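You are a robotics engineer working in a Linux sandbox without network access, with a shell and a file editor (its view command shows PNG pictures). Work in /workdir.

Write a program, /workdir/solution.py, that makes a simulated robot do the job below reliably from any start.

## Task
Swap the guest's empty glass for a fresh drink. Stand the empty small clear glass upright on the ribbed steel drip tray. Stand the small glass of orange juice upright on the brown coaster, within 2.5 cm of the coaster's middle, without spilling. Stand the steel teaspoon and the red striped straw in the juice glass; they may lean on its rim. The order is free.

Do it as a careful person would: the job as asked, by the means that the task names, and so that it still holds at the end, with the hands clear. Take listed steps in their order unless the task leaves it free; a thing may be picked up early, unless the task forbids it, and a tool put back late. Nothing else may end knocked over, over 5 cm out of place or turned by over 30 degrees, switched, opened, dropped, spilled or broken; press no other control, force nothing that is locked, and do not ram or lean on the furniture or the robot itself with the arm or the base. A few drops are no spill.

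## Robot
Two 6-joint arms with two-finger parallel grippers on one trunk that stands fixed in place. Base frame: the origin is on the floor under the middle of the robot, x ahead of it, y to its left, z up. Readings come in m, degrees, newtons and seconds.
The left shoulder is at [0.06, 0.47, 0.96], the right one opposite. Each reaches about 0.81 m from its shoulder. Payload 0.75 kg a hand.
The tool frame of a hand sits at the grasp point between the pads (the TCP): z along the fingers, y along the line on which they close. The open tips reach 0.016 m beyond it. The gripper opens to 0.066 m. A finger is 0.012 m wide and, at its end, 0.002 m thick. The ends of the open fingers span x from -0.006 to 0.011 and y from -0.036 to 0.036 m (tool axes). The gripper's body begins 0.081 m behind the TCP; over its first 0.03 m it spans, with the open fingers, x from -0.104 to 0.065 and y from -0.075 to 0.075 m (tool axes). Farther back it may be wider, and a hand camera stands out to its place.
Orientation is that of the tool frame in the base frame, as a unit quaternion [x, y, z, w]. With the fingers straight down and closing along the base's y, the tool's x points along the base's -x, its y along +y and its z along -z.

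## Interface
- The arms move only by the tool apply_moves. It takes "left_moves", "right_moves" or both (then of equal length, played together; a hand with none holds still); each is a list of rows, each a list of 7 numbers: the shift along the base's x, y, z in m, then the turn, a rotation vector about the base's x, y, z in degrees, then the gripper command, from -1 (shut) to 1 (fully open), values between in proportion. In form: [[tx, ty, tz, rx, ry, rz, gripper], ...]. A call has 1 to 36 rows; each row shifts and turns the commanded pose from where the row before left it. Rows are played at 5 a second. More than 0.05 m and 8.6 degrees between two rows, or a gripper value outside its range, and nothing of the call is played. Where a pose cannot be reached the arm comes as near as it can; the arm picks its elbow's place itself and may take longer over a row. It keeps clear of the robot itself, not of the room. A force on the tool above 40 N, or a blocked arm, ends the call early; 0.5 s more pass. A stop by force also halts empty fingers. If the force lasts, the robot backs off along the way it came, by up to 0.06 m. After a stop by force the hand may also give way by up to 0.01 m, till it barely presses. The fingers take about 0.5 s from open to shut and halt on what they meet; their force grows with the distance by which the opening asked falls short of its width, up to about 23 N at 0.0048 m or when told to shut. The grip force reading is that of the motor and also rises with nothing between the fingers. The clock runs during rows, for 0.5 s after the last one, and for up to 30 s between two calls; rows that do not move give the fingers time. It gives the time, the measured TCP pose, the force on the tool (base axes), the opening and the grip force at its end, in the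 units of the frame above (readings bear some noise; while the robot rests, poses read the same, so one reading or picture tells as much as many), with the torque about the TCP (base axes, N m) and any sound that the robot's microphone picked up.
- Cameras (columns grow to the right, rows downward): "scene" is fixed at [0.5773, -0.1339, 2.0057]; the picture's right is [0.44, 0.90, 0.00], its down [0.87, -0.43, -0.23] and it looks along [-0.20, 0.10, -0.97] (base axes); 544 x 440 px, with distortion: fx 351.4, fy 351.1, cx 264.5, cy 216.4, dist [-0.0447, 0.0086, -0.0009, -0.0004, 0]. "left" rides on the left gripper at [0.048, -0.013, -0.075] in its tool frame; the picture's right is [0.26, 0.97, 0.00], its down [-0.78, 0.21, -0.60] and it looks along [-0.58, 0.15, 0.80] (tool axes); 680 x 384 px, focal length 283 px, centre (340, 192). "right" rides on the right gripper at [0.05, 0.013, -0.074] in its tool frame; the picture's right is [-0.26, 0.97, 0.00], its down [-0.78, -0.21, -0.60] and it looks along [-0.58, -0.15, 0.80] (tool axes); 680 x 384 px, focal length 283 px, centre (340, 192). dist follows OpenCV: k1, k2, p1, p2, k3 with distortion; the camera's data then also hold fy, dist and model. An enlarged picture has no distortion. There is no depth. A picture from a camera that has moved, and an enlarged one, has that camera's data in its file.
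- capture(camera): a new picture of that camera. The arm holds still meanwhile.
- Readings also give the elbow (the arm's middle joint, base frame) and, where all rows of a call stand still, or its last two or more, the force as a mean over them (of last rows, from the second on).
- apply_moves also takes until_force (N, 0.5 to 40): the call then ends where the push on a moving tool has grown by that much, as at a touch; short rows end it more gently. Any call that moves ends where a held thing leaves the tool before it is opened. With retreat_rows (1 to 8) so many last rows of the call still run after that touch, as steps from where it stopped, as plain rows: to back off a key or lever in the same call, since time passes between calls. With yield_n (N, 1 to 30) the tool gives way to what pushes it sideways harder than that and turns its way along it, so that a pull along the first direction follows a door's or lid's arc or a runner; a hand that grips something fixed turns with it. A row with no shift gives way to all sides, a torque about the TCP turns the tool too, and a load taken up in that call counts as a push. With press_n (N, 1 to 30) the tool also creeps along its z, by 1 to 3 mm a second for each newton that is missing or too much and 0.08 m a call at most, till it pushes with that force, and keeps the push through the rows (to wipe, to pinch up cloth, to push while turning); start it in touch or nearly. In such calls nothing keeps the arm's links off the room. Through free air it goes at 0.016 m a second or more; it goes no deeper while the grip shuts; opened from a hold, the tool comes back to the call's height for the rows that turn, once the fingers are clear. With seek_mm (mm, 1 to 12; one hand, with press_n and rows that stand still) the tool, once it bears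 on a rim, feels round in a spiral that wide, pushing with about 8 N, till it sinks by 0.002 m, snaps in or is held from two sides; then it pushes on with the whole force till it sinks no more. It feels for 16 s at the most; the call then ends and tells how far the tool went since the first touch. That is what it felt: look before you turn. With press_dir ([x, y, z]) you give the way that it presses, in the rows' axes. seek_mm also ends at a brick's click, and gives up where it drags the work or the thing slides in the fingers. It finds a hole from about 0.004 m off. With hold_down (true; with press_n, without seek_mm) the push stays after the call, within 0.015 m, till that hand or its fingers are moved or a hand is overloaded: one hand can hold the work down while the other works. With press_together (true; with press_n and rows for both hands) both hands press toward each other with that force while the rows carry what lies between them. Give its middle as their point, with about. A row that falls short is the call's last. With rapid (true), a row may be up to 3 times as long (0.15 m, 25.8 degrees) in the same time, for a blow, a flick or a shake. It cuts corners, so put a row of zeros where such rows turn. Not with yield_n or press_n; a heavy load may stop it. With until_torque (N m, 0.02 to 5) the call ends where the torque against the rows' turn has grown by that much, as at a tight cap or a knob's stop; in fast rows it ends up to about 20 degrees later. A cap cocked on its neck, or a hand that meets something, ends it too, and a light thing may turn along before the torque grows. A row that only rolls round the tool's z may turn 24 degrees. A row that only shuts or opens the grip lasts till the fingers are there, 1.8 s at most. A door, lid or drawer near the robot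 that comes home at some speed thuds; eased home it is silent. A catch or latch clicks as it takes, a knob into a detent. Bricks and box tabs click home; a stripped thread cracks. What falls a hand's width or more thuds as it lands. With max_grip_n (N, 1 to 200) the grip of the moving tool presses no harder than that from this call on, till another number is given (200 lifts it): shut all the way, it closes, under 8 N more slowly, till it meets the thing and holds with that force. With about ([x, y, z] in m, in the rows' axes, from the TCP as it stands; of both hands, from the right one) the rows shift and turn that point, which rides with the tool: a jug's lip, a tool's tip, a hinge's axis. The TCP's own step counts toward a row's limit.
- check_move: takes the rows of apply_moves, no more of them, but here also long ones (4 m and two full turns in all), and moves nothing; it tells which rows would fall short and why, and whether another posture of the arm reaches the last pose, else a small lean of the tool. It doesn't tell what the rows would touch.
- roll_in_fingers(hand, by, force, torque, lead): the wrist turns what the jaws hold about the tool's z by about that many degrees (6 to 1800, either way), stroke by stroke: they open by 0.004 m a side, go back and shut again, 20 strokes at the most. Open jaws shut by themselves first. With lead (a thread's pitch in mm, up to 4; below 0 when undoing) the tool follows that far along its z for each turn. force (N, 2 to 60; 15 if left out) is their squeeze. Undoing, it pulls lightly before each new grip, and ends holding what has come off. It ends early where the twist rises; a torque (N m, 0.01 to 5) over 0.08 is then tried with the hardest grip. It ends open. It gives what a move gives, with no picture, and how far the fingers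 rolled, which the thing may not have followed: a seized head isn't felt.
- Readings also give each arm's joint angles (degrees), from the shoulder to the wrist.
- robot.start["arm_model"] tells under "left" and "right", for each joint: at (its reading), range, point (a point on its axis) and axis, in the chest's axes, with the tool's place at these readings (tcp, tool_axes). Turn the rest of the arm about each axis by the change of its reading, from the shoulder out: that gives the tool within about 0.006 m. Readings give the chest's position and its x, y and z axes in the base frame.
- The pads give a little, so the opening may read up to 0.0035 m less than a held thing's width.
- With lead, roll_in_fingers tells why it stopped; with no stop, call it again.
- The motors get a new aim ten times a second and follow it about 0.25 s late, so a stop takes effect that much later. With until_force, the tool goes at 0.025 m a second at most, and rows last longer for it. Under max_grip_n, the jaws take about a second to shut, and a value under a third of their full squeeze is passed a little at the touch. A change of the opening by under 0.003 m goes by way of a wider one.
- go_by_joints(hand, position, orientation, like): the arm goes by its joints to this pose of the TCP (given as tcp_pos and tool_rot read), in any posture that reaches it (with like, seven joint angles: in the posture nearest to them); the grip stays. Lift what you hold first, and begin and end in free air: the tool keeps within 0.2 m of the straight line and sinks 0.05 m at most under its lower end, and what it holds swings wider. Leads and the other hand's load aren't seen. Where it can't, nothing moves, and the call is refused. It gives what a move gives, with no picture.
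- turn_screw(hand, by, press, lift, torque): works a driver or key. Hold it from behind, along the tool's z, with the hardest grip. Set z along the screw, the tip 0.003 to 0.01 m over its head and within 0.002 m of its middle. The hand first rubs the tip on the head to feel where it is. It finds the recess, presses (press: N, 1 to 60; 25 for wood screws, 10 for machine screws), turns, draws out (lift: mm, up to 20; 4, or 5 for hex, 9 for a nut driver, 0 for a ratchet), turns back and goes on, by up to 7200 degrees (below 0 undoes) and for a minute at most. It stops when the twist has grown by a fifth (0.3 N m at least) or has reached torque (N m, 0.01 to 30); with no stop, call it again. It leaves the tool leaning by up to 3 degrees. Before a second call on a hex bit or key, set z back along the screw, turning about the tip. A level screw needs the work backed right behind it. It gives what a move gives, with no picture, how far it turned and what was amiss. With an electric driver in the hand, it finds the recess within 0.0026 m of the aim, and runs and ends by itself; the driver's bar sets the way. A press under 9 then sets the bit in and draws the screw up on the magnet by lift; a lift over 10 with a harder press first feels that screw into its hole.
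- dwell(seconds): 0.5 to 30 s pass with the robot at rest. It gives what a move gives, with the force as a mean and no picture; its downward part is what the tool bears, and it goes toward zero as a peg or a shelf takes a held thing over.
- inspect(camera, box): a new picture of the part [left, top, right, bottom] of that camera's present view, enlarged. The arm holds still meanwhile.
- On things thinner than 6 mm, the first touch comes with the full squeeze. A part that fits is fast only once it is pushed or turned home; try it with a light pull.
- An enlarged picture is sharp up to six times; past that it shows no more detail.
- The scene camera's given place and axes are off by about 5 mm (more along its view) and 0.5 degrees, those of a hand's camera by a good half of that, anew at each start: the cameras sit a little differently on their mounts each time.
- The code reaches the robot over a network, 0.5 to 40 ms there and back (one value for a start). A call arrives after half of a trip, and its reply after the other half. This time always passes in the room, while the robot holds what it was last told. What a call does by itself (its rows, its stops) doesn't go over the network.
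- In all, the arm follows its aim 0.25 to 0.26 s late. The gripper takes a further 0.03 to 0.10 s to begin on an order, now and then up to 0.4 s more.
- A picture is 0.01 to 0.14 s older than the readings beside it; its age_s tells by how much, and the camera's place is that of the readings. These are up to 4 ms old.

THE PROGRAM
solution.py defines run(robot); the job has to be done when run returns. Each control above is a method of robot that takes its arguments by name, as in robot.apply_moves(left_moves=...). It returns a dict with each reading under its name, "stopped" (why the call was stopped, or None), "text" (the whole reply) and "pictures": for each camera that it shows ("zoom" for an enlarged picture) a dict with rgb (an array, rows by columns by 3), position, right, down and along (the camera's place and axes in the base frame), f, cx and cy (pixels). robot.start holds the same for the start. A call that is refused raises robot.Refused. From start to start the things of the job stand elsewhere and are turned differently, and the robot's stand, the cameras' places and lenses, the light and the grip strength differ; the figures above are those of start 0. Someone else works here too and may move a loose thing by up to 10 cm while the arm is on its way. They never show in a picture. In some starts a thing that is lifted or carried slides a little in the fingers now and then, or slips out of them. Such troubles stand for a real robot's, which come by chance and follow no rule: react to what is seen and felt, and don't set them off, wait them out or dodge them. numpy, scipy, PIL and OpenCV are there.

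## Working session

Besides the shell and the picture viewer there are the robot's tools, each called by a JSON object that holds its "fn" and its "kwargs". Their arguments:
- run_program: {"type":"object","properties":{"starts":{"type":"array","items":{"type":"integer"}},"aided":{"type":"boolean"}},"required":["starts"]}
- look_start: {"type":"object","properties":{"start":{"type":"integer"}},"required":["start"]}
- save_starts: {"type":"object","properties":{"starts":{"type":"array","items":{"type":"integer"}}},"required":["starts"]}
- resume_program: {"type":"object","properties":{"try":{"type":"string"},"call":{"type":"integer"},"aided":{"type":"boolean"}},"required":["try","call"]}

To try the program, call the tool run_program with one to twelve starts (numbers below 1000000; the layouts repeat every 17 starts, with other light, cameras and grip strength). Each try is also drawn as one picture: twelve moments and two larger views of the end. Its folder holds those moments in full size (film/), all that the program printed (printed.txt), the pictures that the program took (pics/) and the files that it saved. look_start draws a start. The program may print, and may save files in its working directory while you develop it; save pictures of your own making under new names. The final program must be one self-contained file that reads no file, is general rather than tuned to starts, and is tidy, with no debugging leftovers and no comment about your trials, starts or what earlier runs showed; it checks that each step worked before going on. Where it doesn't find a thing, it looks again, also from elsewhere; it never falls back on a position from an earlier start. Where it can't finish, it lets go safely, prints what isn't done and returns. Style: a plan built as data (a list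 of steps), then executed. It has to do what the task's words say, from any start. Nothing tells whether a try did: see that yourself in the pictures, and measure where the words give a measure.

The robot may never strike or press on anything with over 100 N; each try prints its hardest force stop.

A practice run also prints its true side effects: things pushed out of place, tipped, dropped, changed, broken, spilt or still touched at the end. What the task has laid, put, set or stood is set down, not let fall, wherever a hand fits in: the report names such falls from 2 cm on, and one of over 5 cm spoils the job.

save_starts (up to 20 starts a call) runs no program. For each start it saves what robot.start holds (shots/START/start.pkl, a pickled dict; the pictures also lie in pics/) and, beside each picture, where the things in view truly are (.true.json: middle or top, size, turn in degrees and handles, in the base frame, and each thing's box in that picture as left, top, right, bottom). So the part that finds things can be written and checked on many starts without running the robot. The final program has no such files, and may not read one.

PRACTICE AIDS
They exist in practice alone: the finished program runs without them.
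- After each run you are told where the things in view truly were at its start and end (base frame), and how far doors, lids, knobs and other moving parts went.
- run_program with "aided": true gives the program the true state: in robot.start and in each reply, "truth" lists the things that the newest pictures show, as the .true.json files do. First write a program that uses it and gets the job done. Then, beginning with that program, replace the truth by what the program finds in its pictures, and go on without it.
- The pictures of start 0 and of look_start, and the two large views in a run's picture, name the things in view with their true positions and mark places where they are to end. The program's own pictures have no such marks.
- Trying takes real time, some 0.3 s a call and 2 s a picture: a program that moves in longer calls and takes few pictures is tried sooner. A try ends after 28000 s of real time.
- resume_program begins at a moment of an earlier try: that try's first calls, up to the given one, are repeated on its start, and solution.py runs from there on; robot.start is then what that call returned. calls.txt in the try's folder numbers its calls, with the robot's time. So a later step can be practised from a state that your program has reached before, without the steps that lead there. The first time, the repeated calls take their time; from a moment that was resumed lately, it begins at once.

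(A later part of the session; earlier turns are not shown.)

```bash
cd /workdir; ls; ls tries 2>/dev/null | tail -3; cat n.sh; W=220 ./n.sh 013 78 | head -150
```

```text
build.sh
dev
kin0.py
mont.py
n.sh
pics
runs
shots
solution.py
src
start0
truths.py
#!/bin/bash
# n.sh run start [grep args]
sed "s/Thing//; s/pos=//; s/yaw=(0.0), //; s/, tilt=(0.0)//; s/stopped in row//" runs/$1_start$2/notes.txt | cut -c1-${W:-230}
[16 7s c11] look ('tray', ([0.608, 0.438, 0.9  ]), yaw=(-0.453), score=1.282, tilt=(0.0, 0.0, 0.0)) | true [0.603, 0.42, 0.905] yaw 153.0 tilt 0 z [0.9, 0.911]
[17 7s c11] look ('coaster', ([0.596, 0.157, 0.9  ]), score=1.654, tilt=(0.0, 0.0, 0.0)) | true [0.585, 0.14, 0.903] yaw -90.0 tilt 0 z [0.9, 0.906]
[18 7s c13] look ('juice', ([ 0.482, -0.068,  0.9  ]), score=2.128, tilt=(0.0, 0.0, 0.0)) | true [0.469, -0.084, 0.943] yaw 70.0 tilt 0 z [0.9, 0.985]
[24 7s c15] look ('empty', ([0.598, 0.157, 0.906]), score=1.705, tilt=(0.0, 0.0, 0.0)) | true [0.585, 0.14, 0.949] yaw -90.0 tilt 0 z [0.906, 0.991]
[25 7s c21] look ('straw', ([ 0.606, -0.267,  0.9  ]), yaw=(0.907), score=1.461, tilt=(0.0, 0.0, 0.0)) | true [0.592, -0.286, 0.903] yaw -128.0 tilt 0 z [0.9, 0.906]
[26 7s c38] look ('spoon', ([ 0.655, -0.127,  0.9  ]), yaw=(-2.722), score=1.865, tilt=(0.0, 0.0, 0.0)) | true [0.64, -0.144, 0.907] yaw -157.0 tilt 0 z [0.9, 0.914]
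[26 7s c38] glass empty left side 1 tilt 36 cost 1.3
[28 50s c41] hand ('empty', ([0.571, 0.135 , 0.912]), yaw=(-2.265e-05), score=0.485, tilt=((0.039), (-0.097), 0.0)) tcp [0.56, 0.178, 1.024] miss [0, 0, -11] w 66.1 | true [0.585, 0.14, 0.949] yaw -90.0 tilt 0 z [0.906, 
[28 50s c41] TROUBLE the empty has moved | true [0.585, 0.14, 0.949] yaw -90.0 tilt 0 z [0.906, 0.991]
[30 56s c41] look ('tray', ([0.62 , 0.432, 0.9  ]), yaw=(-0.453), score=1.331, tilt=(0.0, 0.0, 0.0)) | true [0.603, 0.42, 0.905] yaw 153.0 tilt 0 z [0.9, 0.911]
[31 56s c41] look ('coaster', ([0.597, 0.157, 0.9  ]), score=1.652, tilt=(0.0, 0.0, 0.0)) | true [0.585, 0.14, 0.903] yaw -90.0 tilt 0 z [0.9, 0.906]
[32 56s c41] look ('juice', ([ 0.482, -0.068,  0.9  ]), score=2.100, tilt=(0.0, 0.0, 0.0)) | true [0.469, -0.084, 0.943] yaw 70.0 tilt 0 z [0.9, 0.985]
[33 56s c41] look ('empty', ([0.598, 0.157, 0.906]), score=1.638, tilt=(0.0, 0.0, 0.0)) | true [0.585, 0.14, 0.949] yaw -90.0 tilt 0 z [0.906, 0.991]
[34 56s c41] look ('straw', ([ 0.607, -0.268,  0.9  ]), yaw=(0.890), score=1.503, tilt=(0.0, 0.0, 0.0)) | true [0.592, -0.286, 0.903] yaw -128.0 tilt 0 z [0.9, 0.906]
[35 56s c42] look ('spoon', ([ 0.655, -0.127,  0.9  ]), yaw=(-2.722), score=1.849, tilt=(0.0, 0.0, 0.0)) | true [0.64, -0.144, 0.907] yaw -157.0 tilt 0 z [0.9, 0.914]
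[35 56s c42] glass empty left side -1 tilt 36 cost 1.3
[37 63s c44] hand ('empty', ([0.571, 0.136, 0.912]), yaw=(-0.000), score=0.492, tilt=((0.031), (-0.096), 0.0)) tcp [0.561, 0.178, 1.026] miss [0, 0, -10] w 66.1 | true [0.585, 0.14, 0.949] yaw -90.0 tilt 0 z [0.906, 0.99
[39 66s c46] hand ('empty', ([0.574, 0.130, 0.913]), yaw=(-0.001), score=0.606, tilt=((0.055), (-0.074), 0.0)) tcp [0.543, 0.154, 1.04] miss [1, -1, -2] w 66.1 | true [0.585, 0.14, 0.949] yaw -90.0 tilt 0 z [0.906, 0.991
[42 73s c46] before shut tcp [0.561, 0.097, 0.992] miss [0, 0, 1] w 46.1 | true [0.585, 0.14, 0.949] yaw -90.0 tilt 0 z [0.906, 0.991]
[43 74s c46] shut tcp [0.562, 0.098, 0.992] miss [1, 1, 1] w 4.9 | true [0.584, 0.139, 0.949] yaw -87.0 tilt 1 z [0.905, 0.992]
[44 76s c47] lifted tcp [0.563, 0.102, 0.999] miss [1, -1, -9] w 4.8 | true [0.583, 0.142, 0.954] yaw -86.0 tilt 3 z [0.908, 0.999]
[45 80s c47] carried tcp [0.6, 0.368, 1.011] miss [1, 0, 4] w 4.7 | true [0.603, 0.411, 0.965] yaw -60.0 tilt 4 z [0.919, 1.01]
[52 86s c47] open tcp [0.6, 0.367, 1.0] miss [0, 0, 1] w 39.9 | true [0.605, 0.412, 0.954] yaw -61.0 tilt 0 z [0.911, 0.996]
[55 91s c47] look ('tray', ([0.62 , 0.432, 0.9  ]), yaw=(-0.453), score=1.261, tilt=(0.0, 0.0, 0.0)) | true [0.603, 0.42, 0.905] yaw 153.0 tilt 0 z [0.9, 0.911]
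[56 91s c47] look ('coaster', ([0.597, 0.157, 0.9  ]), score=1.342, tilt=(0.0, 0.0, 0.0)) | true [0.585, 0.14, 0.903] yaw -90.0 tilt 0 z [0.9, 0.906]
[57 91s c47] look ('juice', ([ 0.482, -0.068,  0.9  ]), score=2.101, tilt=(0.0, 0.0, 0.0)) | true [0.469, -0.084, 0.943] yaw 70.0 tilt 0 z [0.9, 0.985]
[58 91s c48] look ('empty', ([0.613, 0.431, 0.911]), score=1.820, tilt=(0.0, 0.0, 0.0)) | true [0.605, 0.412, 0.954] yaw -61.0 tilt 0 z [0.911, 0.996]
[59 91s c48] look ('straw', ([ 0.605, -0.269,  0.9  ]), yaw=(0.925), score=1.466, tilt=(0.0, 0.0, 0.0)) | true [0.592, -0.286, 0.903] yaw -128.0 tilt 0 z [0.9, 0.906]
[60 91s c48] look ('spoon', ([ 0.655, -0.127,  0.9  ]), yaw=(-2.722), score=1.849, tilt=(0.0, 0.0, 0.0)) | true [0.64, -0.144, 0.907] yaw -157.0 tilt 0 z [0.9, 0.914]
[60 91s c49] glass juice left side -1 tilt 44 cost 3.4
[62 100s c51] hand ('juice', ([ 0.459 , -0.085,  0.910]), yaw=(-3.592e-06), score=0.478, tilt=((0.051), (0.001), 0.0)) tcp [0.394, -0.005, 1.024] miss [0, -2, -5] w 65.8 | true [0.469, -0.084, 0.943] yaw 70.0 tilt 0 z [0
[64 103s c54] hand ('juice', ([ 0.460, -0.089,  0.910]), yaw=(0.000), score=0.518, tilt=((0.068), (-0.070), 0.0)) tcp [0.395, 0.003, 1.033] miss [1, -1, -8] w 65.8 | true [0.469, -0.084, 0.943] yaw 70.0 tilt 0 z [0.9, 0.
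[67 111s c54] before shut tcp [0.428, -0.107, 0.99] miss [0, 0, 1] w 45.7 | true [0.469, -0.084, 0.943] yaw 70.0 tilt 0 z [0.9, 0.985]
[68 112s c54] shut tcp [0.428, -0.108, 0.99] miss [0, -1, 1] w 3.4 | true [0.472, -0.087, 0.943] yaw 63.0 tilt 1 z [0.899, 0.987]
[69 114s c54] lifted tcp [0.432, -0.104, 1.008] miss [1, -2, -1] w 3.6 | true [0.474, -0.083, 0.96] yaw 64.0 tilt 2 z [0.916, 1.004]
[70 118s c54] carried tcp [0.561, 0.101, 1.0] miss [-1, 0, -9] w 3.6 | true [0.583, 0.147, 0.946] yaw 106.0 tilt 5 z [0.899, 0.993]
[78 125s c54] open tcp [0.563, 0.101, 0.997] miss [0, 0, 1] w 40.4 | true [0.586, 0.148, 0.943] yaw 106.0 tilt 0 z [0.9, 0.985]
[81 132s c55] look ('tray', ([0.618, 0.433, 0.9  ]), yaw=(-0.453), score=1.263, tilt=(0.0, 0.0, 0.0)) | true [0.603, 0.42, 0.905] yaw 153.0 tilt 0 z [0.9, 0.911]
[95 132s c56] look ('coaster', ([0.638, 0.232, 0.9  ]), score=1.751, tilt=(0.0, 0.0, 0.0)) | true [0.627, 0.214, 0.903] yaw -100.0 tilt 0 z [0.9, 0.906]
[96 132s c56] look ('juice', ([0.596, 0.165, 0.9  ]), score=2.038, tilt=(0.0, 0.0, 0.0)) | true [0.586, 0.148, 0.943] yaw 106.0 tilt 0 z [0.9, 0.985]
[97 132s c56] look ('empty', ([0.614, 0.432, 0.911]), score=1.749, tilt=(0.0, 0.0, 0.0)) | true [0.605, 0.412, 0.954] yaw -61.0 tilt 0 z [0.911, 0.996]
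[98 132s c56] look ('straw', ([ 0.606, -0.267,  0.9  ]), yaw=(0.907), score=1.461, tilt=(0.0, 0.0, 0.0)) | true [0.592, -0.286, 0.903] yaw -128.0 tilt 0 z [0.9, 0.906]
[99 132s c57] look ('spoon', ([ 0.655, -0.127,  0.9  ]), yaw=(-2.722), score=1.852, tilt=(0.0, 0.0, 0.0)) | true [0.64, -0.144, 0.907] yaw -157.0 tilt 0 z [0.9, 0.914]
[99 132s c57] glass juice left side -1 tilt 36 cost 1.4
[101 140s c60] hand ('juice', ([0.580 , 0.134, 0.905]), yaw=(-0.000), score=0.778, tilt=((0.094), (-0.029), 0.0)) tcp [0.55, 0.158, 1.027] miss [-1, 0, -3] w 65.9 | true [0.586, 0.148, 0.943] yaw 106.0 tilt 0 z [0.9, 0.9
[103 143s c62] hand ('juice', ([0.581, 0.135, 0.904]), yaw=(-0.000), score=0.759, tilt=((0.085), (-0.022), 0.0)) tcp [0.548, 0.156, 1.034] miss [0, 0, -1] w 65.9 | true [0.586, 0.148, 0.943] yaw 106.0 tilt 0 z [0.9, 0.98
[106 150s c62] before shut tcp [0.568, 0.102, 0.984] miss [0, 1, 1] w 46.0 | true [0.586, 0.148, 0.943] yaw 106.0 tilt 0 z [0.9, 0.985]
[107 151s c62] shut tcp [0.569, 0.103, 0.984] miss [1, 2, 1] w 4.6 | true [0.589, 0.146, 0.943] yaw 101.0 tilt 1 z [0.9, 0.986]
[108 153s c63] lifted tcp [0.572, 0.107, 1.003] miss [1, 0, -5] w 8.7 | true [0.588, 0.137, 0.949] yaw 103.0 tilt 21 z [0.891, 1.008]
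[109 155s c63] carried tcp [0.604, 0.172, 1.0] miss [1, 0, -8] w 3.6 | true [0.634, 0.2, 0.955] yaw 85.0 tilt 12 z [0.903, 1.007]
[115 160s c63] open tcp [0.603, 0.17, 0.999] miss [0, 0, 2] w 39.8 | true [0.639, 0.191, 0.949] yaw 83.0 tilt 0 z [0.906, 0.991]
[118 166s c63] look ('tray', ([0.618, 0.433, 0.9  ]), yaw=(-0.453), score=1.252, tilt=(0.0, 0.0, 0.0)) | true [0.603, 0.42, 0.905] yaw 153.0 tilt 0 z [0.9, 0.911]
[119 166s c63] look ('coaster', ([0.639, 0.238, 0.9  ]), score=1.530, tilt=(0.0, 0.0, 0.0)) | true [0.629, 0.219, 0.903] yaw -99.0 tilt 0 z [0.9, 0.906]
[120 166s c63] look ('juice', ([0.651, 0.209, 0.906]), score=2.147, tilt=(0.0, 0.0, 0.0)) | true [0.639, 0.191, 0.949] yaw 83.0 tilt 0 z [0.906, 0.991]
[121 166s c63] look ('empty', ([0.614, 0.432, 0.911]), score=1.843, tilt=(0.0, 0.0, 0.0)) | true [0.605, 0.412, 0.954] yaw -61.0 tilt 0 z [0.911, 0.996]
[122 166s c63] look ('straw', ([ 0.607, -0.268,  0.9  ]), yaw=(0.890), score=1.500, tilt=(0.0, 0.0, 0.0)) | true [0.592, -0.286, 0.903] yaw -128.0 tilt 0 z [0.9, 0.906]
[123 166s c64] look ('spoon', ([ 0.655, -0.127,  0.9  ]), yaw=(-2.722), score=1.851, tilt=(0.0, 0.0, 0.0)) | true [0.64, -0.144, 0.907] yaw -157.0 tilt 0 z [0.9, 0.914]
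[123 166s c64] glass juice left side -1 tilt 44 cost 1.9
[125 172s c66] hand ('juice', ([0.644, 0.175, 0.904]), yaw=(0.000), score=0.630, tilt=((0.067), (-0.000), 0.0)) tcp [0.578, 0.208, 1.033] miss [0, -1, -3] w 65.7 | true [0.639, 0.191, 0.949] yaw 83.0 tilt 0 z [0.906, 0.9
[127 175s c69] hand ('juice', ([0.647 , 0.175, 0.902]), yaw=(0.000), score=0.647, tilt=((0.073), (0.014), 0.0)) tcp [0.578, 0.208, 1.033] miss [1, -1, -2] w 65.7 | true [0.639, 0.191, 0.949] yaw 83.0 tilt 0 z [0.906, 0.9
[130 183s c69] before shut tcp [0.638, 0.14, 0.982] miss [0, 1, 1] w 45.9 | true [0.639, 0.191, 0.949] yaw 83.0 tilt 0 z [0.906, 0.991]
[131 184s c69] shut tcp [0.639, 0.14, 0.982] miss [1, 1, 1] w 8.6 | true [0.65, 0.186, 0.95] yaw 59.0 tilt 2 z [0.905, 0.994]
[132 186s c69] lifted tcp [0.637, 0.143, 0.994] miss [1, -2, -14] w 6.6 | true [0.653, 0.186, 0.958] yaw 52.0 tilt 7 z [0.91, 1.005]
[133 187s c69] carried tcp [0.628, 0.168, 1.006] miss [0, 0, -2] w 6.6 | true [0.642, 0.211, 0.97] yaw 53.0 tilt 7 z [0.922, 1.017]
[143 196s c69] open tcp [0.627, 0.165, 0.988] miss [1, -1, 1] w 39.4 | true [0.647, 0.203, 0.949] yaw 33.0 tilt 0 z [0.906, 0.991]
[146 202s c70] look ('tray', ([0.618, 0.433, 0.9  ]), yaw=(-0.453), score=1.253, tilt=(0.0, 0.0, 0.0)) | true [0.603, 0.42, 0.905] yaw 153.0 tilt 0 z [0.9, 0.911]
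[147 202s c70] look ('coaster', ([0.643, 0.238, 0.9  ]), score=1.611, tilt=(0.0, 0.0, 0.0)) | true [0.632, 0.22, 0.903] yaw -97.0 tilt 0 z [0.9, 0.906]
[148 202s c70] look ('juice', ([0.658, 0.22 , 0.906]), score=2.078, tilt=(0.0, 0.0, 0.0)) | true [0.647, 0.203, 0.949] yaw 33.0 tilt 0 z [0.906, 0.991]
[149 202s c70] look ('empty', ([0.614, 0.432, 0.911]), score=1.852, tilt=(0.0, 0.0, 0.0)) | true [0.605, 0.412, 0.954] yaw -61.0 tilt 0 z [0.911, 0.996]
[150 202s c70] look ('straw', ([ 0.605, -0.269,  0.9  ]), yaw=(0.925), score=1.463, tilt=(0.0, 0.0, 0.0)) | true [0.592, -0.286, 0.903] yaw -128.0 tilt 0 z [0.9, 0.906]
[151 202s c70] look ('spoon', ([ 0.655, -0.127,  0.9  ]), yaw=(-2.722), score=1.851, tilt=(0.0, 0.0, 0.0)) | true [0.64, -0.144, 0.907] yaw -157.0 tilt 0 z [0.9, 0.914]
[151 202s c71] glass juice left side -1 tilt 44 cost 1.9
[153 208s c73] hand ('juice', ([0.648, 0.190, 0.909]), yaw=(0.000), score=0.640, tilt=((0.084), (0.004), 0.0)) tcp [0.582, 0.22, 1.032] miss [0, 0, -4] w 65.7 | true [0.647, 0.203, 0.949] yaw 33.0 tilt 0 z [0.906, 0.991]
[155 215s c73] before shut tcp [0.639, 0.156, 0.988] miss [-1, 1, 0] w 45.2 | true [0.647, 0.203, 0.949] yaw 33.0 tilt 0 z [0.906, 0.991]
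[156 216s c73] shut tcp [0.64, 0.155, 0.988] miss [0, 0, 1] w 6.8 | true [0.654, 0.203, 0.95] yaw 24.0 tilt 2 z [0.905, 0.994]
[157 218s c73] lifted tcp [0.637, 0.16, 0.995] miss [1, 0, -14] w 6.8 | true [0.649, 0.208, 0.956] yaw 24.0 tilt 3 z [0.911, 1.001]
[158 219s c73] carried tcp [0.626, 0.171, 1.006] miss [0, -2, -2] w 6.8 | true [0.638, 0.218, 0.968] yaw 24.0 tilt 2 z [0.923, 1.012]
[165 224s c73] open tcp [0.625, 0.174, 0.988] miss [0, -1, 0] w 39.9 | true [0.639, 0.225, 0.949] yaw 25.0 tilt 0 z [0.906, 0.991]
[168 230s c74] look ('tray', ([0.618, 0.433, 0.9  ]), yaw=(-0.453), score=1.255, tilt=(0.0, 0.0, 0.0)) | true [0.603, 0.42, 0.905] yaw 153.0 tilt 0 z [0.9, 0.911]
[169 230s c74] look ('coaster', ([0.644, 0.238, 0.9  ]), score=1.602, tilt=(0.0, 0.0, 0.0)) | true [0.633, 0.22, 0.903] yaw -97.0 tilt 0 z [0.9, 0.906]
[170 230s c74] look ('juice', ([0.65 , 0.244, 0.906]), score=2.056, tilt=(0.0, 0.0, 0.0)) | true [0.639, 0.225, 0.949] yaw 25.0 tilt 0 z [0.906, 0.991]
[171 230s c74] look ('empty', ([0.614, 0.432, 0.911]), score=1.855, tilt=(0.0, 0.0, 0.0)) | true [0.605, 0.412, 0.954] yaw -61.0 tilt 0 z [0.911, 0.996]
[172 230s c74] look ('straw', ([ 0.606, -0.267,  0.9  ]), yaw=(0.907), score=1.451, tilt=(0.0, 0.0, 0.0)) | true [0.592, -0.286, 0.903] yaw -128.0 tilt 0 z [0.9, 0.906]
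[173 230s c75] look ('spoon', ([ 0.655, -0.127,  0.9  ]), yaw=(-2.722), score=1.851, tilt=(0.0, 0.0, 0.0)) | true [0.64, -0.144, 0.907] yaw -157.0 tilt 0 z [0.9, 0.914]
[173 230s c79] direct inf relayed 7.1 ('spoon', ([4.800e-01, 3.330e-16, 9.000e-01]), yaw=(-1.570), score=0.0, tilt=(0.0, 0.0, 0.0))
[173 230s c79] rod spoon right flip True pitch -35 roll 0 from 0.077
[175 242s c82] hand ('spoon', ([ 0.627, -0.156,  0.897]), yaw=(-2.681), score=0.656, tilt=((-0.065), (0.000), 0.0)) tcp [0.582, -0.158, 0.943] miss [-4, -1, -10] w 66.1 | true [0.605, -0.171, 0.907] yaw -154.0 tilt 1 z [
[175 242s c82] TROUBLE the spoon has moved | true [0.605, -0.171, 0.907] yaw -154.0 tilt 1 z [0.9, 0.915]
[177 251s c83] look ('tray', ([0.618, 0.433, 0.9  ]), yaw=(-0.453), score=1.254, tilt=(0.0, 0.0, 0.0)) | true [0.603, 0.42, 0.905] yaw 153.0 tilt 0 z [0.9, 0.911]
[178 251s c83] look ('coaster', ([0.644, 0.238, 0.9  ]), score=1.611, tilt=(0.0, 0.0, 0.0)) | true [0.633, 0.22, 0.903] yaw -97.0 tilt 0 z [0.9, 0.906]
[179 251s c83] look ('juice', ([0.65 , 0.244, 0.906]), score=2.061, tilt=(0.0, 0.0, 0.0)) | true [0.639, 0.225, 0.949] yaw 25.0 tilt 0 z [0.906, 0.991]
[180 251s c83] look ('empty', ([0.614, 0.432, 0.911]), score=1.864, tilt=(0.0, 0.0, 0.0)) | true [0.605, 0.412, 0.954] yaw -61.0 tilt 0 z [0.911, 0.996]
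[181 251s c83] look ('straw', ([ 0.607, -0.268,  0.9  ]), yaw=(0.890), score=1.508, tilt=(0.0, 0.0, 0.0)) | true [0.592, -0.286, 0.903] yaw -128.0 tilt 0 z [0.9, 0.906]
[195 251s c99] look ('spoon', ([ 0.6  , -0.171,  0.9  ]), yaw=(-2.652), score=1.607, tilt=(0.0, 0.0, 0.0)) | true [0.586, -0.187, 0.907] yaw -154.0 tilt 13 z [0.897, 0.918]
[195 251s c103] direct inf relayed 4.6 ('spoon', ([4.800e-01, 3.330e-16, 9.000e-01]), yaw=(-1.570), score=0.0, tilt=(0.0, 0.0, 0.0))
[195 251s c103] rod spoon right flip True pitch -35 roll 0 from 0.095
[197 277s c106] hand ('spoon', ([ 0.591, -0.189,  0.894]), yaw=(-2.617), score=0.676, tilt=((0.013), (0.000), 0.0)) tcp [0.532, -0.205, 0.948] miss [-2, 1, -5] w 66.1 | true [0.586, -0.187, 0.907] yaw -154.0 tilt 13 z [0
[199 281s c109] hand ('spoon', ([ 0.587, -0.192,  0.895]), yaw=(-2.616), score=0.647, tilt=((0.043), (0.007), 0.0)) tcp [0.526, -0.228, 0.942] miss [0, 0, -6] w 66.1 | true [0.586, -0.187, 0.907] yaw -154.0 tilt 13 z [0.
[205 290s c109] touched nominal z 0.916 tcp [0.603, -0.183, 0.918] miss [0, 0, 0] w 29.7 | true [0.586, -0.187, 0.907] yaw -154.0 tilt 13 z [0.897, 0.918]
[206 290s c112] near ('spoon', ([ 0.606, -0.191,  0.901]), yaw=(-2.559), score=0.403, tilt=((-0.048), (0.052), 0.0)) off [0.018 0.001 0.000] tcp [0.603, -0.183, 0.918] miss [0, 0, 0] w 29.7 | true [0.586, -0.187, 0.907] 
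[207 294s c112] shut tcp [0.604, -0.184, 0.918] miss [1, -2, 0] w 6.1 | true [0.589, -0.193, 0.907] yaw -152.0 tilt 0 z [0.9, 0.914]
[208 295s c112] lifted tcp [0.605, -0.183, 0.939] miss [1, 1, -8] w 6.1 | true [0.589, -0.192, 0.929] yaw -152.0 tilt 1 z [0.92, 0.937] | mine [0.589, -0.192, 0.929] yaw -150 el -0 footz 0.929
[216 305s c112] laid tcp [0.468, -0.002, 0.916] miss [0, 0, 0] w 29.8 | true [0.468, -0.016, 0.907] yaw -92.0 tilt 0 z [0.9, 0.914]
[219 312s c113] look ('tray', ([0.618, 0.433, 0.9  ]), yaw=(-0.453), score=1.251, tilt=(0.0, 0.0, 0.0)) | true [0.603, 0.42, 0.905] yaw 153.0 tilt 0 z [0.9, 0.911]
[220 312s c113] look ('coaster', ([0.644, 0.238, 0.9  ]), score=1.610, tilt=(0.0, 0.0, 0.0)) | true [0.633, 0.22, 0.903] yaw -97.0 tilt 0 z [0.9, 0.906]
[221 312s c113] look ('juice', ([0.65 , 0.244, 0.906]), score=2.061, tilt=(0.0, 0.0, 0.0)) | true [0.639, 0.225, 0.949] yaw 25.0 tilt 0 z [0.906, 0.991]
[222 312s c113] look ('empty', ([0.614, 0.432, 0.911]), score=1.851, tilt=(0.0, 0.0, 0.0)) | true [0.605, 0.412, 0.954] yaw -61.0 tilt 0 z [0.911, 0.996]
[223 312s c113] look ('straw', ([ 0.605, -0.269,  0.9  ]), yaw=(0.925), score=1.461, tilt=(0.0, 0.0, 0.0)) | true [0.592, -0.286, 0.903] yaw -128.0 tilt 0 z [0.9, 0.906]
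[224 312s c114] look ('spoon', ([ 0.48 , -0.001,  0.9  ]), yaw=(-1.605), score=1.915, tilt=(0.0, 0.0, 0.0)) | true [0.468, -0.016, 0.907] yaw -92.0 tilt 0 z [0.9, 0.914]
[227 321s c117] hand ('juice', ([0.628, 0.213, 0.914]), yaw=(0.000), score=0.816, tilt=((0.089), (-0.067), 0.0)) tcp [0.648, 0.241, 1.106] miss [1, -3, -6] w 65.9 | true [0.639, 0.225, 0.949] yaw 25.0 tilt 0 z [0.906, 0.
[229 325s c120] hand ('juice', ([0.626, 0.216, 0.918]), yaw=(-0.000), score=0.822, tilt=((0.078), (-0.070), 0.0)) tcp [0.644, 0.248, 1.111] miss [2, -2, -6] w 65.9 | true [0.639, 0.225, 0.949] yaw 25.0 tilt 0 z [0.906, 0
[229 325s c120] rod spoon left flip False pitch 30 roll 0 from 0.096
[231 333s c123] hand ('spoon', ([ 0.455, -0.015,  0.900]), yaw=(-1.631), score=0.615, tilt=((0.055), (-0.060), 0.0)) tcp [0.454, 0.047, 0.96] miss [-5, 4, 5] w 65.9 | true [0.468, -0.016, 0.907] yaw -92.0 tilt 0 z [0.9, 
[233 337s c127] hand ('spoon', ([ 0.457, -0.013,  0.901]), yaw=(-1.630), score=0.639, tilt=((0.061), (-0.044), 0.0)) tcp [0.459, 0.057, 0.958] miss [-1, 1, 2] w 65.9 | true [0.468, -0.016, 0.907] yaw -92.0 tilt 0 z [0.9,
[241 346s c127] touched nominal z 0.916 tcp [0.459, 0.018, 0.911] miss [0, 0, 0] w 29.0 | true [0.468, -0.016, 0.907] yaw -92.0 tilt 0 z [0.9, 0.914]
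[242 346s c130] near ('spoon', ([ 0.455, -0.021,  0.895 ]), yaw=(-1.641), score=0.525, tilt=((0.025), (-0.034), 0.0)) off [-0.001 -0.007  0.001 ] tcp [0.459, 0.018, 0.911] miss [0, 0, 0] w 29.0 | true [0.468, -0.016, 0.9
[243 350s c130] shut tcp [0.46, 0.018, 0.911] miss [0, 0, 0] w 7.3 | true [0.465, -0.017, 0.907] yaw -91.0 tilt 0 z [0.9, 0.915]
[244 352s c130] lifted tcp [0.46, 0.018, 0.939] miss [1, -1, -8] w 7.2 | true [0.463, -0.016, 0.935] yaw -92.0 tilt 1 z [0.926, 0.943] | mine [0.458, -0.022, 0.928] yaw -93 el 3 footz 0.925
[247 360s c130] entry tcp [0.64, 0.255, 1.128] miss [1, -1, 0] w 7.2 | true [0.65, 0.253, 1.08] yaw -109.0 tilt 80 z [1.009, 1.15] | mine [0.644, 0.245, 1.088] yaw -115 el 71 footz 1.022
[248 360s c130] still ('juice', ([0.652, 0.244, 0.906]), score=0.680, tilt=(0.0, 0.0, 0.0)) | true [0.639, 0.225, 0.949] yaw 25.0 tilt 0 z [0.906, 0.991]
[250 363s c130] final tcp [0.631, 0.245, 1.042] miss [-3, 0, 5] w 7.2 | true [0.642, 0.247, 0.994] yaw -106.0 tilt 80 z [0.923, 1.064] | mine [0.635, 0.234, 1.002] yaw -113 el 71 footz 0.936
[251 364s c130] released tcp [0.631, 0.244, 1.041] miss [-2, -1, 4] w 24.4 | true [0.649, 0.239, 0.97] yaw -127.0 tilt 55 z [0.909, 1.032]
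[253 372s c130] parked tcp [0.265, 0.645, 1.136] miss [-2, 2, 16] w 24.4 | true [0.649, 0.239, 0.97] yaw -127.0 tilt 55 z [0.909, 1.032]
[254 372s c130] look ('tray', ([0.618, 0.433, 0.9  ]), yaw=(-0.453), score=1.243, tilt=(0.0, 0.0, 0.0)) | true [0.603, 0.42, 0.905] yaw 153.0 tilt 0 z [0.9, 0.911]
[255 372s c131] look ('coaster', ([0.644, 0.238, 0.9  ]), score=1.530, tilt=(0.0, 0.0, 0.0)) | true [0.633, 0.22, 0.903] yaw -97.0 tilt 0 z [0.9, 0.906]
[256 372s c131] look ('juice', ([0.651, 0.244, 0.906]), score=1.959, tilt=(0.0, 0.0, 0.0)) | true [0.639, 0.225, 0.949] yaw 25.0 tilt 0 z [0.906, 0.991]
[257 372s c131] look ('empty', ([0.614, 0.432, 0.911]), score=1.846, tilt=(0.0, 0.0, 0.0)) | true [0.605, 0.412, 0.954] yaw -61.0 tilt 0 z [0.911, 0.996]
[258 372s c131] look ('straw', ([ 0.606, -0.267,  0.9  ]), yaw=(0.907), score=1.448, tilt=(0.0, 0.0, 0.0)) | true [0.592, -0.286, 0.903] yaw -128.0 tilt 0 z [0.9, 0.906]
[259 372s c131] look ('spoon', ([0.651, 0.244, 0.906]), yaw=(0.890), standing=True, score=0.845, tilt=(0.0, 0.0, 0.0)) | true [0.649, 0.239, 0.97] yaw -127.0 tilt 55 z [0.909, 1.032]
[259 372s c136] direct inf relayed 3.4 ('straw', ([ 0.48 , -0.035,  0.9  ]), yaw=(1.570), score=0.0, tilt=(0.0, 0.0, 0.0))
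[259 372s c136] rod straw right flip True pitch -25 roll 0 from 0.108
[261 384s c139] hand ('straw', ([ 0.591, -0.288 ,  0.896]), yaw=(0.941), score=0.740, tilt=((-0.029), (0.001), 0.0)) tcp [0.532, -0.364, 0.954] miss [-2, 0, -3] w 65.9 | true [0.592, -0.286, 0.903] yaw -128.0 tilt 0 z [0
[267 392s c139] touched nominal z 0.917 tcp [0.595, -0.285, 0.918] miss [0, 0, 0] w 29.4 | true [0.592, -0.286, 0.903] yaw -128.0 tilt 0 z [0.9, 0.906]
[268 392s c142] near ('straw', ([ 0.594 , -0.288,  0.899]), yaw=(0.915), score=0.602, tilt=((-0.021), (0.024), 0.0)) off [ 0.002 -0.     -0.001] tcp [0.595, -0.285, 0.918] miss [0, 0, 0] w 29.4 | true [0.592, -0.286, 0.9
[269 396s c142] shut tcp [0.595, -0.286, 0.917] miss [1, 0, 0] w 4.6 | true [0.594, -0.287, 0.904] yaw -128.0 tilt 26 z [0.9, 0.908]
[270 397s c142] lifted tcp [0.595, -0.284, 0.94] miss [1, 0, -7] w 4.6 | true [0.594, -0.286, 0.927] yaw -128.0 tilt 26 z [0.922, 0.932] | mine [0.593, -0.287, 0.925] yaw -126 el -2 footz 0.930
[278 406s c142] laid tcp [0.466, -0.05, 0.916] miss [0, 1, 0] w 30.2 | true [0.466, -0.051, 0.903] yaw -92.0 tilt 23 z [0.899, 0.907]
[281 413s c142] look ('tray', ([0.618, 0.433, 0.9  ]), yaw=(-0.453), score=1.244, tilt=(0.0, 0.0, 0.0)) | true [0.603, 0.42, 0.905] yaw 153.0 tilt 0 z [0.9, 0.911]
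[282 413s c142] look ('coaster', ([0.644, 0.238, 0.9  ]), score=1.526, tilt=(0.0, 0.0, 0.0)) | true [0.633, 0.22, 0.903] yaw -97.0 tilt 0 z [0.9, 0.906]
[283 413s c142] look ('juice', ([0.652, 0.244, 0.906]), score=1.871, tilt=(0.0, 0.0, 0.0)) | true [0.639, 0.225, 0.949] yaw 25.0 tilt 0 z [0.906, 0.991]
[284 413s c142] look ('empty', ([0.614, 0.432, 0.911]), score=1.852, tilt=(0.0, 0.0, 0.0)) | true [0.605, 0.412, 0.954] yaw -61.0 tilt 0 z [0.911, 0.996]
[285 413s c143] look ('straw', ([ 0.479, -0.036,  0.9  ]), yaw=(1.518), score=1.444, tilt=(0.0, 0.0, 0.0)) | true [0.466, -0.051, 0.903] yaw -92.0 tilt 23 z [0.899, 0.907]
[286 413s c143] look ('spoon', ([0.652, 0.244, 0.906]), yaw=(0.942), standing=True, score=0.855, tilt=(0.0, 0.0, 0.0)) | true [0.649, 0.239, 0.97] yaw -127.0 tilt 55 z [0.909, 1.032]
[289 422s c147] hand ('juice', ([0.621, 0.204, 0.916]), yaw=(0.000), score=0.688, tilt=((0.077), (-0.083), 0.0)) tcp [0.582, 0.287, 1.155] miss [2, -2, -6] w 66.1 | true [0.639, 0.225, 0.949] yaw 25.0 tilt 0 z [0.906, 0.
[291 426s c150] hand ('juice', ([0.622, 0.203 , 0.916]), yaw=(0.000), score=0.688, tilt=((0.076), (-0.084), 0.0)) tcp [0.586, 0.272, 1.169] miss [1, -1, -2] w 66.1 | true [0.639, 0.225, 0.949] yaw 25.0 tilt 0 z [0.906, 0
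[291 426s c150] rod straw left flip False pitch 30 roll 0 from 0.160
[293 433s c152] hand ('straw', ([ 0.457, -0.057,  0.896]), yaw=(1.515), score=0.856, tilt=((0.064), (-0.015), 0.0)) tcp [0.452, 0.027, 0.954] miss [-3, 4, -2] w 66.1 | true [0.466, -0.051, 0.903] yaw -92.0 tilt 23 z [0.8
[295 437s c155] hand ('straw', ([ 0.456, -0.057,  0.895]), yaw=(1.513), score=0.807, tilt=((0.067), (-0.015), 0.0)) tcp [0.462, 0.042, 0.951] miss [-1, 0, -1] w 66.1 | true [0.466, -0.051, 0.903] yaw -92.0 tilt 23 z [0.8
[303 446s c155] touched nominal z 0.916 tcp [0.46, 0.011, 0.911] miss [0, 0, 0] w 29.1 | true [0.466, -0.051, 0.903] yaw -92.0 tilt 23 z [0.899, 0.907]
[304 446s c157] near ('straw', ([ 0.453, -0.058,  0.895]), yaw=(1.508), score=0.622, tilt=((0.057), (-0.040), 0.0)) off [-0.001 -0.001   0.000] tcp [0.46, 0.011, 0.911] miss [0, 0, 0] w 29.1 | true [0.466, -0.051, 0.903]
```

```bash
cd /workdir; wc -l src/*.py; cat src/a_base.py
```

```text
  356 src/a_base.py
  359 src/b_vision.py
  235 src/c_plan.py
  395 src/d_job.py
 1345 total
"""Swap a guest's empty glass for a glass of juice with a teaspoon and a straw in it.

The scene camera finds the things; the hand camera lines the fingers up with them.
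The glasses are wider than the gripper opens, so they are pinched by the rim and
carried just above the counter. Spoon and straw are picked up near their upper end
and set into the glass already leaning. Every step is checked and, if need be, redone.
"""
from collections import Counter
from contextlib import suppress
from dataclasses import dataclass, replace
from itertools import product

import cv2
import numpy as np
from scipy.spatial.transform import Rotation

rad = np.radians
UP = np.array([0.0, 0.0, 1.0])

# The counter and the things on it (m).
COUNTER = 0.900
GLASS_HEIGHT, GLASS_FLOOR = 0.085, 0.008
RIM_RADIUS, FOOT_RADIUS, WALL_SLOPE = 0.038, 0.028, rad(7)
JUICE_LEVEL, JUICE_RADIUS = 0.045, 0.031
COASTER_RADIUS, COASTER_HEIGHT = 0.050, 0.006
TRAY_SIZE, TRAY_HEIGHT = np.array([0.160, 0.190]), 0.011
LENGTH = {"spoon": 0.140, "straw": 0.197}
AXIS_HEIGHT = {"spoon": 0.006, "straw": 0.003}
STRAW_BANDS = 22
HEIGHT = {"tray": TRAY_HEIGHT, "coaster": COASTER_HEIGHT}

# The arms: shoulder to elbow, elbow to wrist, wrist to TCP (m).
UPPER_ARM, FOREARM, HAND = np.array([0.0595, 0.0, 0.3]), 0.3, 0.2
WRIST_REACH = 0.590
JOINT_LOW = rad([-110, -60, 0, -120, 20, -168])
JOINT_HIGH = rad([110, 66, 150, 120, 120, 168])
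JOINT_LAG = rad([0.15, 0.92, 0.45, 0.10, 0.20, 0.05])
FULL_OPENING, FINGERTIP, THINNEST_HOLD = 0.066, 0.016, 0.0006
HAND_CAMERA = np.array([0.05, 0.0, -0.074])


class Trouble(Exception):
    """An attempt at a step has failed."""


class Blocked(Trouble):
    """A step cannot be begun as things stand."""


# ---------------------------------------------------------------- geometry

def turn(vector):
    return Rotation.from_rotvec(vector).as_matrix()


def turn_vector(matrix):
    return Rotation.from_matrix(matrix).as_rotvec()


def about_y(angle):
    c, s = np.cos(angle), np.sin(angle)
    return np.array([[c, 0.0, s], [0.0, 1.0, 0.0], [-s, 0.0, c]])


def about_z(angle):
    c, s = np.cos(angle), np.sin(angle)
    return np.array([[c, -s, 0.0], [s, c, 0.0], [0.0, 0.0, 1.0]])


def heading(angle):
    return np.array([np.cos(angle), np.sin(angle), 0.0])


def angle_of(vector):
    return float(np.arctan2(vector[1], vector[0]))


def wrap(angle):
    return (angle + np.pi) % (2 * np.pi) - np.pi


def apart(a, b):
    """The level distance between two points."""
    return float(np.hypot(a[0] - b[0], a[1] - b[1]))


def at_height(point, z):
    return np.array([point[0], point[1], z])


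def circle(centre, radius, count):
    angles = np.arange(count) * 2 * np.pi / count
    return centre + radius * np.c_[np.cos(angles), np.sin(angles), np.zeros(count)]


def eased(count):
    """Fractions of a way that start and end slowly."""
    t = np.arange(1, count + 1) / count
    return 0.5 * t + 0.25 * (1 - np.cos(np.pi * t))


@dataclass
class Pose:
    pos: np.ndarray
    rot: np.ndarray

    def shifted(self, shift):
        return Pose(self.pos + shift, self.rot)

    def backed(self, distance):
        return self.shifted(-distance * self.rot[:, 2])

    def turned(self, rotation, pivot):
        return Pose(pivot + rotation @ (self.pos - pivot), rotation @ self.rot)

    def to_base(self, points):
        return points @ self.rot.T + self.pos

    def to_tool(self, points):
        return (points - self.pos) @ self.rot

    def towards(self, other, t):
        step = turn(t * turn_vector(other.rot @ self.rot.T))
        return Pose(self.pos + t * (other.pos - self.pos), step @ self.rot)


@dataclass
class Thing:
    """pos is the middle of its underside, and yaw points to a lying rod's foot (the spoon's bowl).

    A rod that stands in the glass has the glass's pos, and leans towards its yaw.
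    tilt is the turn about the TCP by which a hand's readings were off when its camera saw the thing.
    """
    name: str
    pos: np.ndarray
    yaw: float = 0.0
    standing: bool = False
    score: float = 0.0
    tilt: tuple = (0.0, 0.0, 0.0)

    @property
    def pose(self):
        return Pose(self.pos, about_z(self.yaw))

    def points(self):
        """Points on its outside, for keeping clear of it."""
        if self.standing:
            points = leaning_axis(0.0, LENGTH[self.name], 20)
        elif self.name == "straw":
            points = np.outer(np.linspace(-0.5, 0.5, 25), [LENGTH["straw"], 0, 0]) + 0.006 * UP
        elif self.name == "spoon":
            handle = np.outer(np.linspace(-0.5, 0.5, 18), [LENGTH["spoon"], 0, 0])
            points = np.vstack([handle, circle(np.array([0.047, 0, 0]), 0.015, 10)]) + 0.012 * UP
        elif self.name == "coaster":
            points = np.vstack([circle(COASTER_HEIGHT * UP, COASTER_RADIUS * k, 24) for k in (0.5, 1)])
        elif self.name == "tray":
            points = np.array(list(product(*np.linspace(-TRAY_SIZE / 2, TRAY_SIZE / 2, 11).T, [TRAY_HEIGHT])))
        else:
            points = np.vstack([circle(k * GLASS_HEIGHT * UP, FOOT_RADIUS + k * (RIM_RADIUS - FOOT_RADIUS), 20)
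                                for k in np.linspace(0, 1, 6)])
        return self.pose.to_base(points)

    def inset(self, point):
        """How far within the edge of this tray or coaster the point lies."""
        if self.name == "tray":
            return float((TRAY_SIZE / 2 - abs(self.pose.to_tool(point)[:2])).min())
        return COASTER_RADIUS - apart(self.pos, point)


def leaning_axis(first, last, count, foot=-0.022):
    """Points of a rod that rests in a glass and leans on its rim, by their distance from the rod's foot."""
    lean = np.arctan2(RIM_RADIUS - 0.005 - foot, GLASS_HEIGHT - GLASS_FLOOR)
    return np.array([foot, 0, GLASS_FLOOR]) + np.outer(np.linspace(first, last, count), about_y(lean) @ UP)


def hand_boxes(opening):
    """The hand as boxes in the tool frame: their low corners and their high corners."""
    boxes = [((-0.104, -0.035, -0.150), (0.0, 0.035, -0.081)),
             ((-0.035, -0.078, -0.125), (0.035, 0.078, -0.075)),
             ((0.0, -0.030, -0.125), (0.070, 0.030, -0.070)),
             ((-0.040, -0.040, -0.240), (0.040, 0.040, -0.125))]
    stations = [0.0, 0.008, 0.018, 0.030, 0.045, 0.092]
    for near, far in zip(stations, stations[1:]):
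        wide, outer = min(0.006 + 0.33 * far, 0.032), opening / 2 + 0.002 + 0.42 * far
        for low, high in ((opening / 2, outer), (-outer, -opening / 2)):
            boxes.append(((-wide, low, FINGERTIP - far), (wide, high, FINGERTIP - near)))
    return np.array(boxes).transpose(1, 0, 2)


def clearance(pose, boxes, points):
    """The least distance from the hand at this pose to any of the points."""
    local = pose.to_tool(points)
    local = local[np.linalg.norm(local + 0.1 * UP, axis=1) < 0.25][:, None]
    if not len(local):
        return 0.1
    outside = np.maximum(np.maximum(boxes[0] - local, local - boxes[1]), 0)
    return min(0.1, float(np.sqrt((outside ** 2).sum(axis=2).min())))


def lowest(pose, boxes):
    """The height of the boxes' lowest corner."""
    return float(pose.pos[2] + np.minimum(boxes[0] * pose.rot[2], boxes[1] * pose.rot[2]).sum(axis=1).min())


def gap(a, b):
    return float(np.sqrt(((a[:, None] - b) ** 2).sum(axis=2).min())) if len(a) and len(b) else 1.0


# ---------------------------------------------------------------- the arms

class Arm:
    """One arm: its kinematics, and moves that make up for its joints' lag and sag."""

    def __init__(self, robot, side):
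        self.robot, self.side = robot, side
        self.shoulder = np.array(robot.start["chest position"]) + robot.start["arm_model"][side]["point"][1]
        self.read(robot.start)
        self.command = self.pose
        self.aim = self.joints
        self.trend = np.zeros(6)
        self.trim_pos, self.trim_rot = np.zeros(3), np.zeros(3)
        self.opening = FULL_OPENING
        self.parked = False
        self.failed_grips = Counter()

    def read(self, reply):
        self.pose = Pose(np.array(reply[self.side + "_tcp_pos"]),
                         Rotation.from_quat(reply[self.side + "_tool_rot"]).as_matrix())
        self.joints = self.inverse(self.pose)
        self.width = reply[self.side + "_gripper_width"]
        self.push = reply[self.side + "_wrist_force"][2]

    def bearing(self, point):
        return angle_of(point - self.shoulder)

    def forward(self, q):
        upper = about_z(q[0]) @ about_y(q[1])
        fore = upper @ about_y(q[2])
        rot = fore @ about_z(q[3]) @ about_y(q[4]) @ about_z(q[5])
        return Pose(self.shoulder + upper @ UPPER_ARM + FOREARM * fore[:, 2] + HAND * rot[:, 2], rot)

    def wrist(self, pose):
        return pose.pos - HAND * pose.rot[:, 2] - self.shoulder

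    def inverse(self, pose):
        w, upper, offset = self.wrist(pose), np.linalg.norm(UPPER_ARM), np.arctan2(UPPER_ARM[0], UPPER_ARM[2])
        bend = np.arccos(np.clip((w @ w - upper ** 2 - FOREARM ** 2) / (2 * upper * FOREARM), -1, 1))
        lean = (np.arctan2(np.hypot(w[0], w[1]), w[2])
                - np.arctan2(FOREARM * np.sin(bend), upper + FOREARM * np.cos(bend)))
        m = (about_z(angle_of(w)) @ about_y(lean + bend)).T @ pose.rot
        return np.array([angle_of(w), lean - offset, bend + offset, np.arctan2(m[1, 2], m[0, 2]),
                         np.arccos(np.clip(m[2, 2], -1, 1)), np.arctan2(m[2, 1], -m[2, 0])])

    def strain(self, *poses):
        """How near the poses come to the arm's limits: 0 is easy, infinity out of reach."""
        worst = 0.0
        for pose in poses:
            spare = WRIST_REACH - np.linalg.norm(self.wrist(pose))
            if spare < 0:
                return np.inf
            q = self.inverse(pose)
            room = np.minimum(q - JOINT_LOW, JOINT_HIGH - q).min()
            if room < 0:
                return np.inf
            worst = max(worst, 4 * max(0, 1 - spare / 0.04) ** 2 + max(0, 1 - room / rad(20)) ** 2 + 0.3 * q[3] ** 2)
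        return worst

    def raised(self, pose, rise):
        """The pose so much higher, drawn in as far as the arm's length demands."""
        w = self.wrist(pose) + rise * UP
        out, most = np.hypot(w[0], w[1]), np.sqrt(max((WRIST_REACH - 0.015) ** 2 - w[2] ** 2, 0.01))
        return pose.shifted(rise * UP + min(0.0, most - out) * heading(angle_of(w)))

    def follow(self, path, opening=None, rest=0, free=True):
        """Go through joint positions. In free air, what is missed at the end trims later commands."""
        if opening is not None:
            self.opening = opening
        if free and len(path):
            self.aim = self.joints
        commands = [self.command]
        for q in path:
            self.trend = np.clip(self.trend + (q - self.aim) / rad(0.12), -1, 1)
            self.aim = q
            ahead = self.forward(q + JOINT_LAG * self.trend)
            ahead, last = Pose(ahead.pos + self.trim_pos, turn(self.trim_rot) @ ahead.rot), commands[-1]
            parts = int(max(np.linalg.norm(ahead.pos - last.pos) / 0.048,
                            np.linalg.norm(turn_vector(ahead.rot @ last.rot.T)) / rad(8.4))) + 1
            commands += [last.towards(ahead, (k + 1) / parts) for k in range(parts)]
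        commands += [commands[-1]] * rest
        grip = float(np.clip(2 * self.opening / FULL_OPENING - 1, -1, 1))
        rows = [[*map(float, b.pos - a.pos), *map(float, np.degrees(turn_vector(b.rot @ a.rot.T))), grip]
                for a, b in zip(commands, commands[1:])]
        self.parked = False
        for first in range(0, len(rows), 36):
            try:
                reply = self.robot.apply_moves(**{self.side + "_moves": rows[first:first + 36]})
            except self.robot.Refused as refusal:
                raise Trouble(f"the {self.side} arm refused a move: {refusal}") from refusal
            self.read(reply)
            self.command = commands[min(first + 36, len(rows))]
            if reply["stopped"]:
                self.command, self.aim, self.trend = self.pose, self.joints, np.zeros(6)
                self.trim_pos, self.trim_rot = np.zeros(3), np.zeros(3)
                raise Trouble(f"the {self.side} arm stopped: {reply['stopped']}")
        if free and len(path):
            wanted = self.forward(self.aim)
            self.trim_pos = np.clip(self.trim_pos + 0.7 * (wanted.pos - self.pose.pos), -0.03, 0.03)
            self.trim_rot = np.clip(self.trim_rot + 0.7 * turn_vector(wanted.rot @ self.pose.rot.T), -0.08, 0.08)

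    def line_path(self, start, end, speed=0.12):
        turning = np.linalg.norm(turn_vector(end.rot @ start.rot.T))
        count = int(max(np.linalg.norm(end.pos - start.pos) / (0.2 * speed), turning / rad(40 * speed))) + 1
        return [self.inverse(start.towards(end, t)) for t in eased(count)]

    def swing_path(self, start, end, speed=0.2):
        a, b = self.inverse(start), self.inverse(end)
        count = int(np.linalg.norm((b - a) * [2, 2, 1.4, 1, 1, 1]) / rad(40 * speed)) + 1
        return [a + t * (b - a) for t in eased(count)]

    def line(self, pose, speed=0.12, **options):
        self.follow(self.line_path(self.forward(self.aim), pose, speed), **options)

    def settle(self, tolerance=0.002):
        """Take up what is still missing to the pose last asked for."""
        for _ in range(3):
            if np.linalg.norm(self.forward(self.aim).pos - self.pose.pos) > tolerance:
                self.follow([self.aim], rest=1)

    def grip(self, opening):
        self.follow([], opening=opening, rest=2)

    def holds(self):
        return self.opening == 0 and self.width > THINNEST_HOLD

    def touch_down(self, pose, above, below, push=-np.inf):
        """Sink from above the pose in small steps till the hand stalls with that push."""
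        self.line(pose.shifted(above * UP), speed=0.06)
        self.settle()
        missed = self.pose.pos[2] - self.forward(self.aim).pos[2]
        for height in np.arange(above - 0.004, -below, -0.004):
            self.follow([self.inverse(pose.shifted(height * UP))], free=False)
            behind = self.pose.pos[2] - (pose.pos[2] + height) - missed
            if behind > (0.0045 if self.push > push else 0.014):
                break
        self.aim = self.joints

    def set_down(self, pose, above, below, opening):
        """Touch down, take the push off and let go."""
        self.touch_down(pose, above, below)
        self.trend = np.zeros(6)
        self.follow([self.aim], free=False)
        for _ in range(2):
            if self.push > 5:
                self.trim_pos = self.trim_pos + 0.003 * UP
                self.follow([self.aim], free=False)
        self.grip(opening)
```

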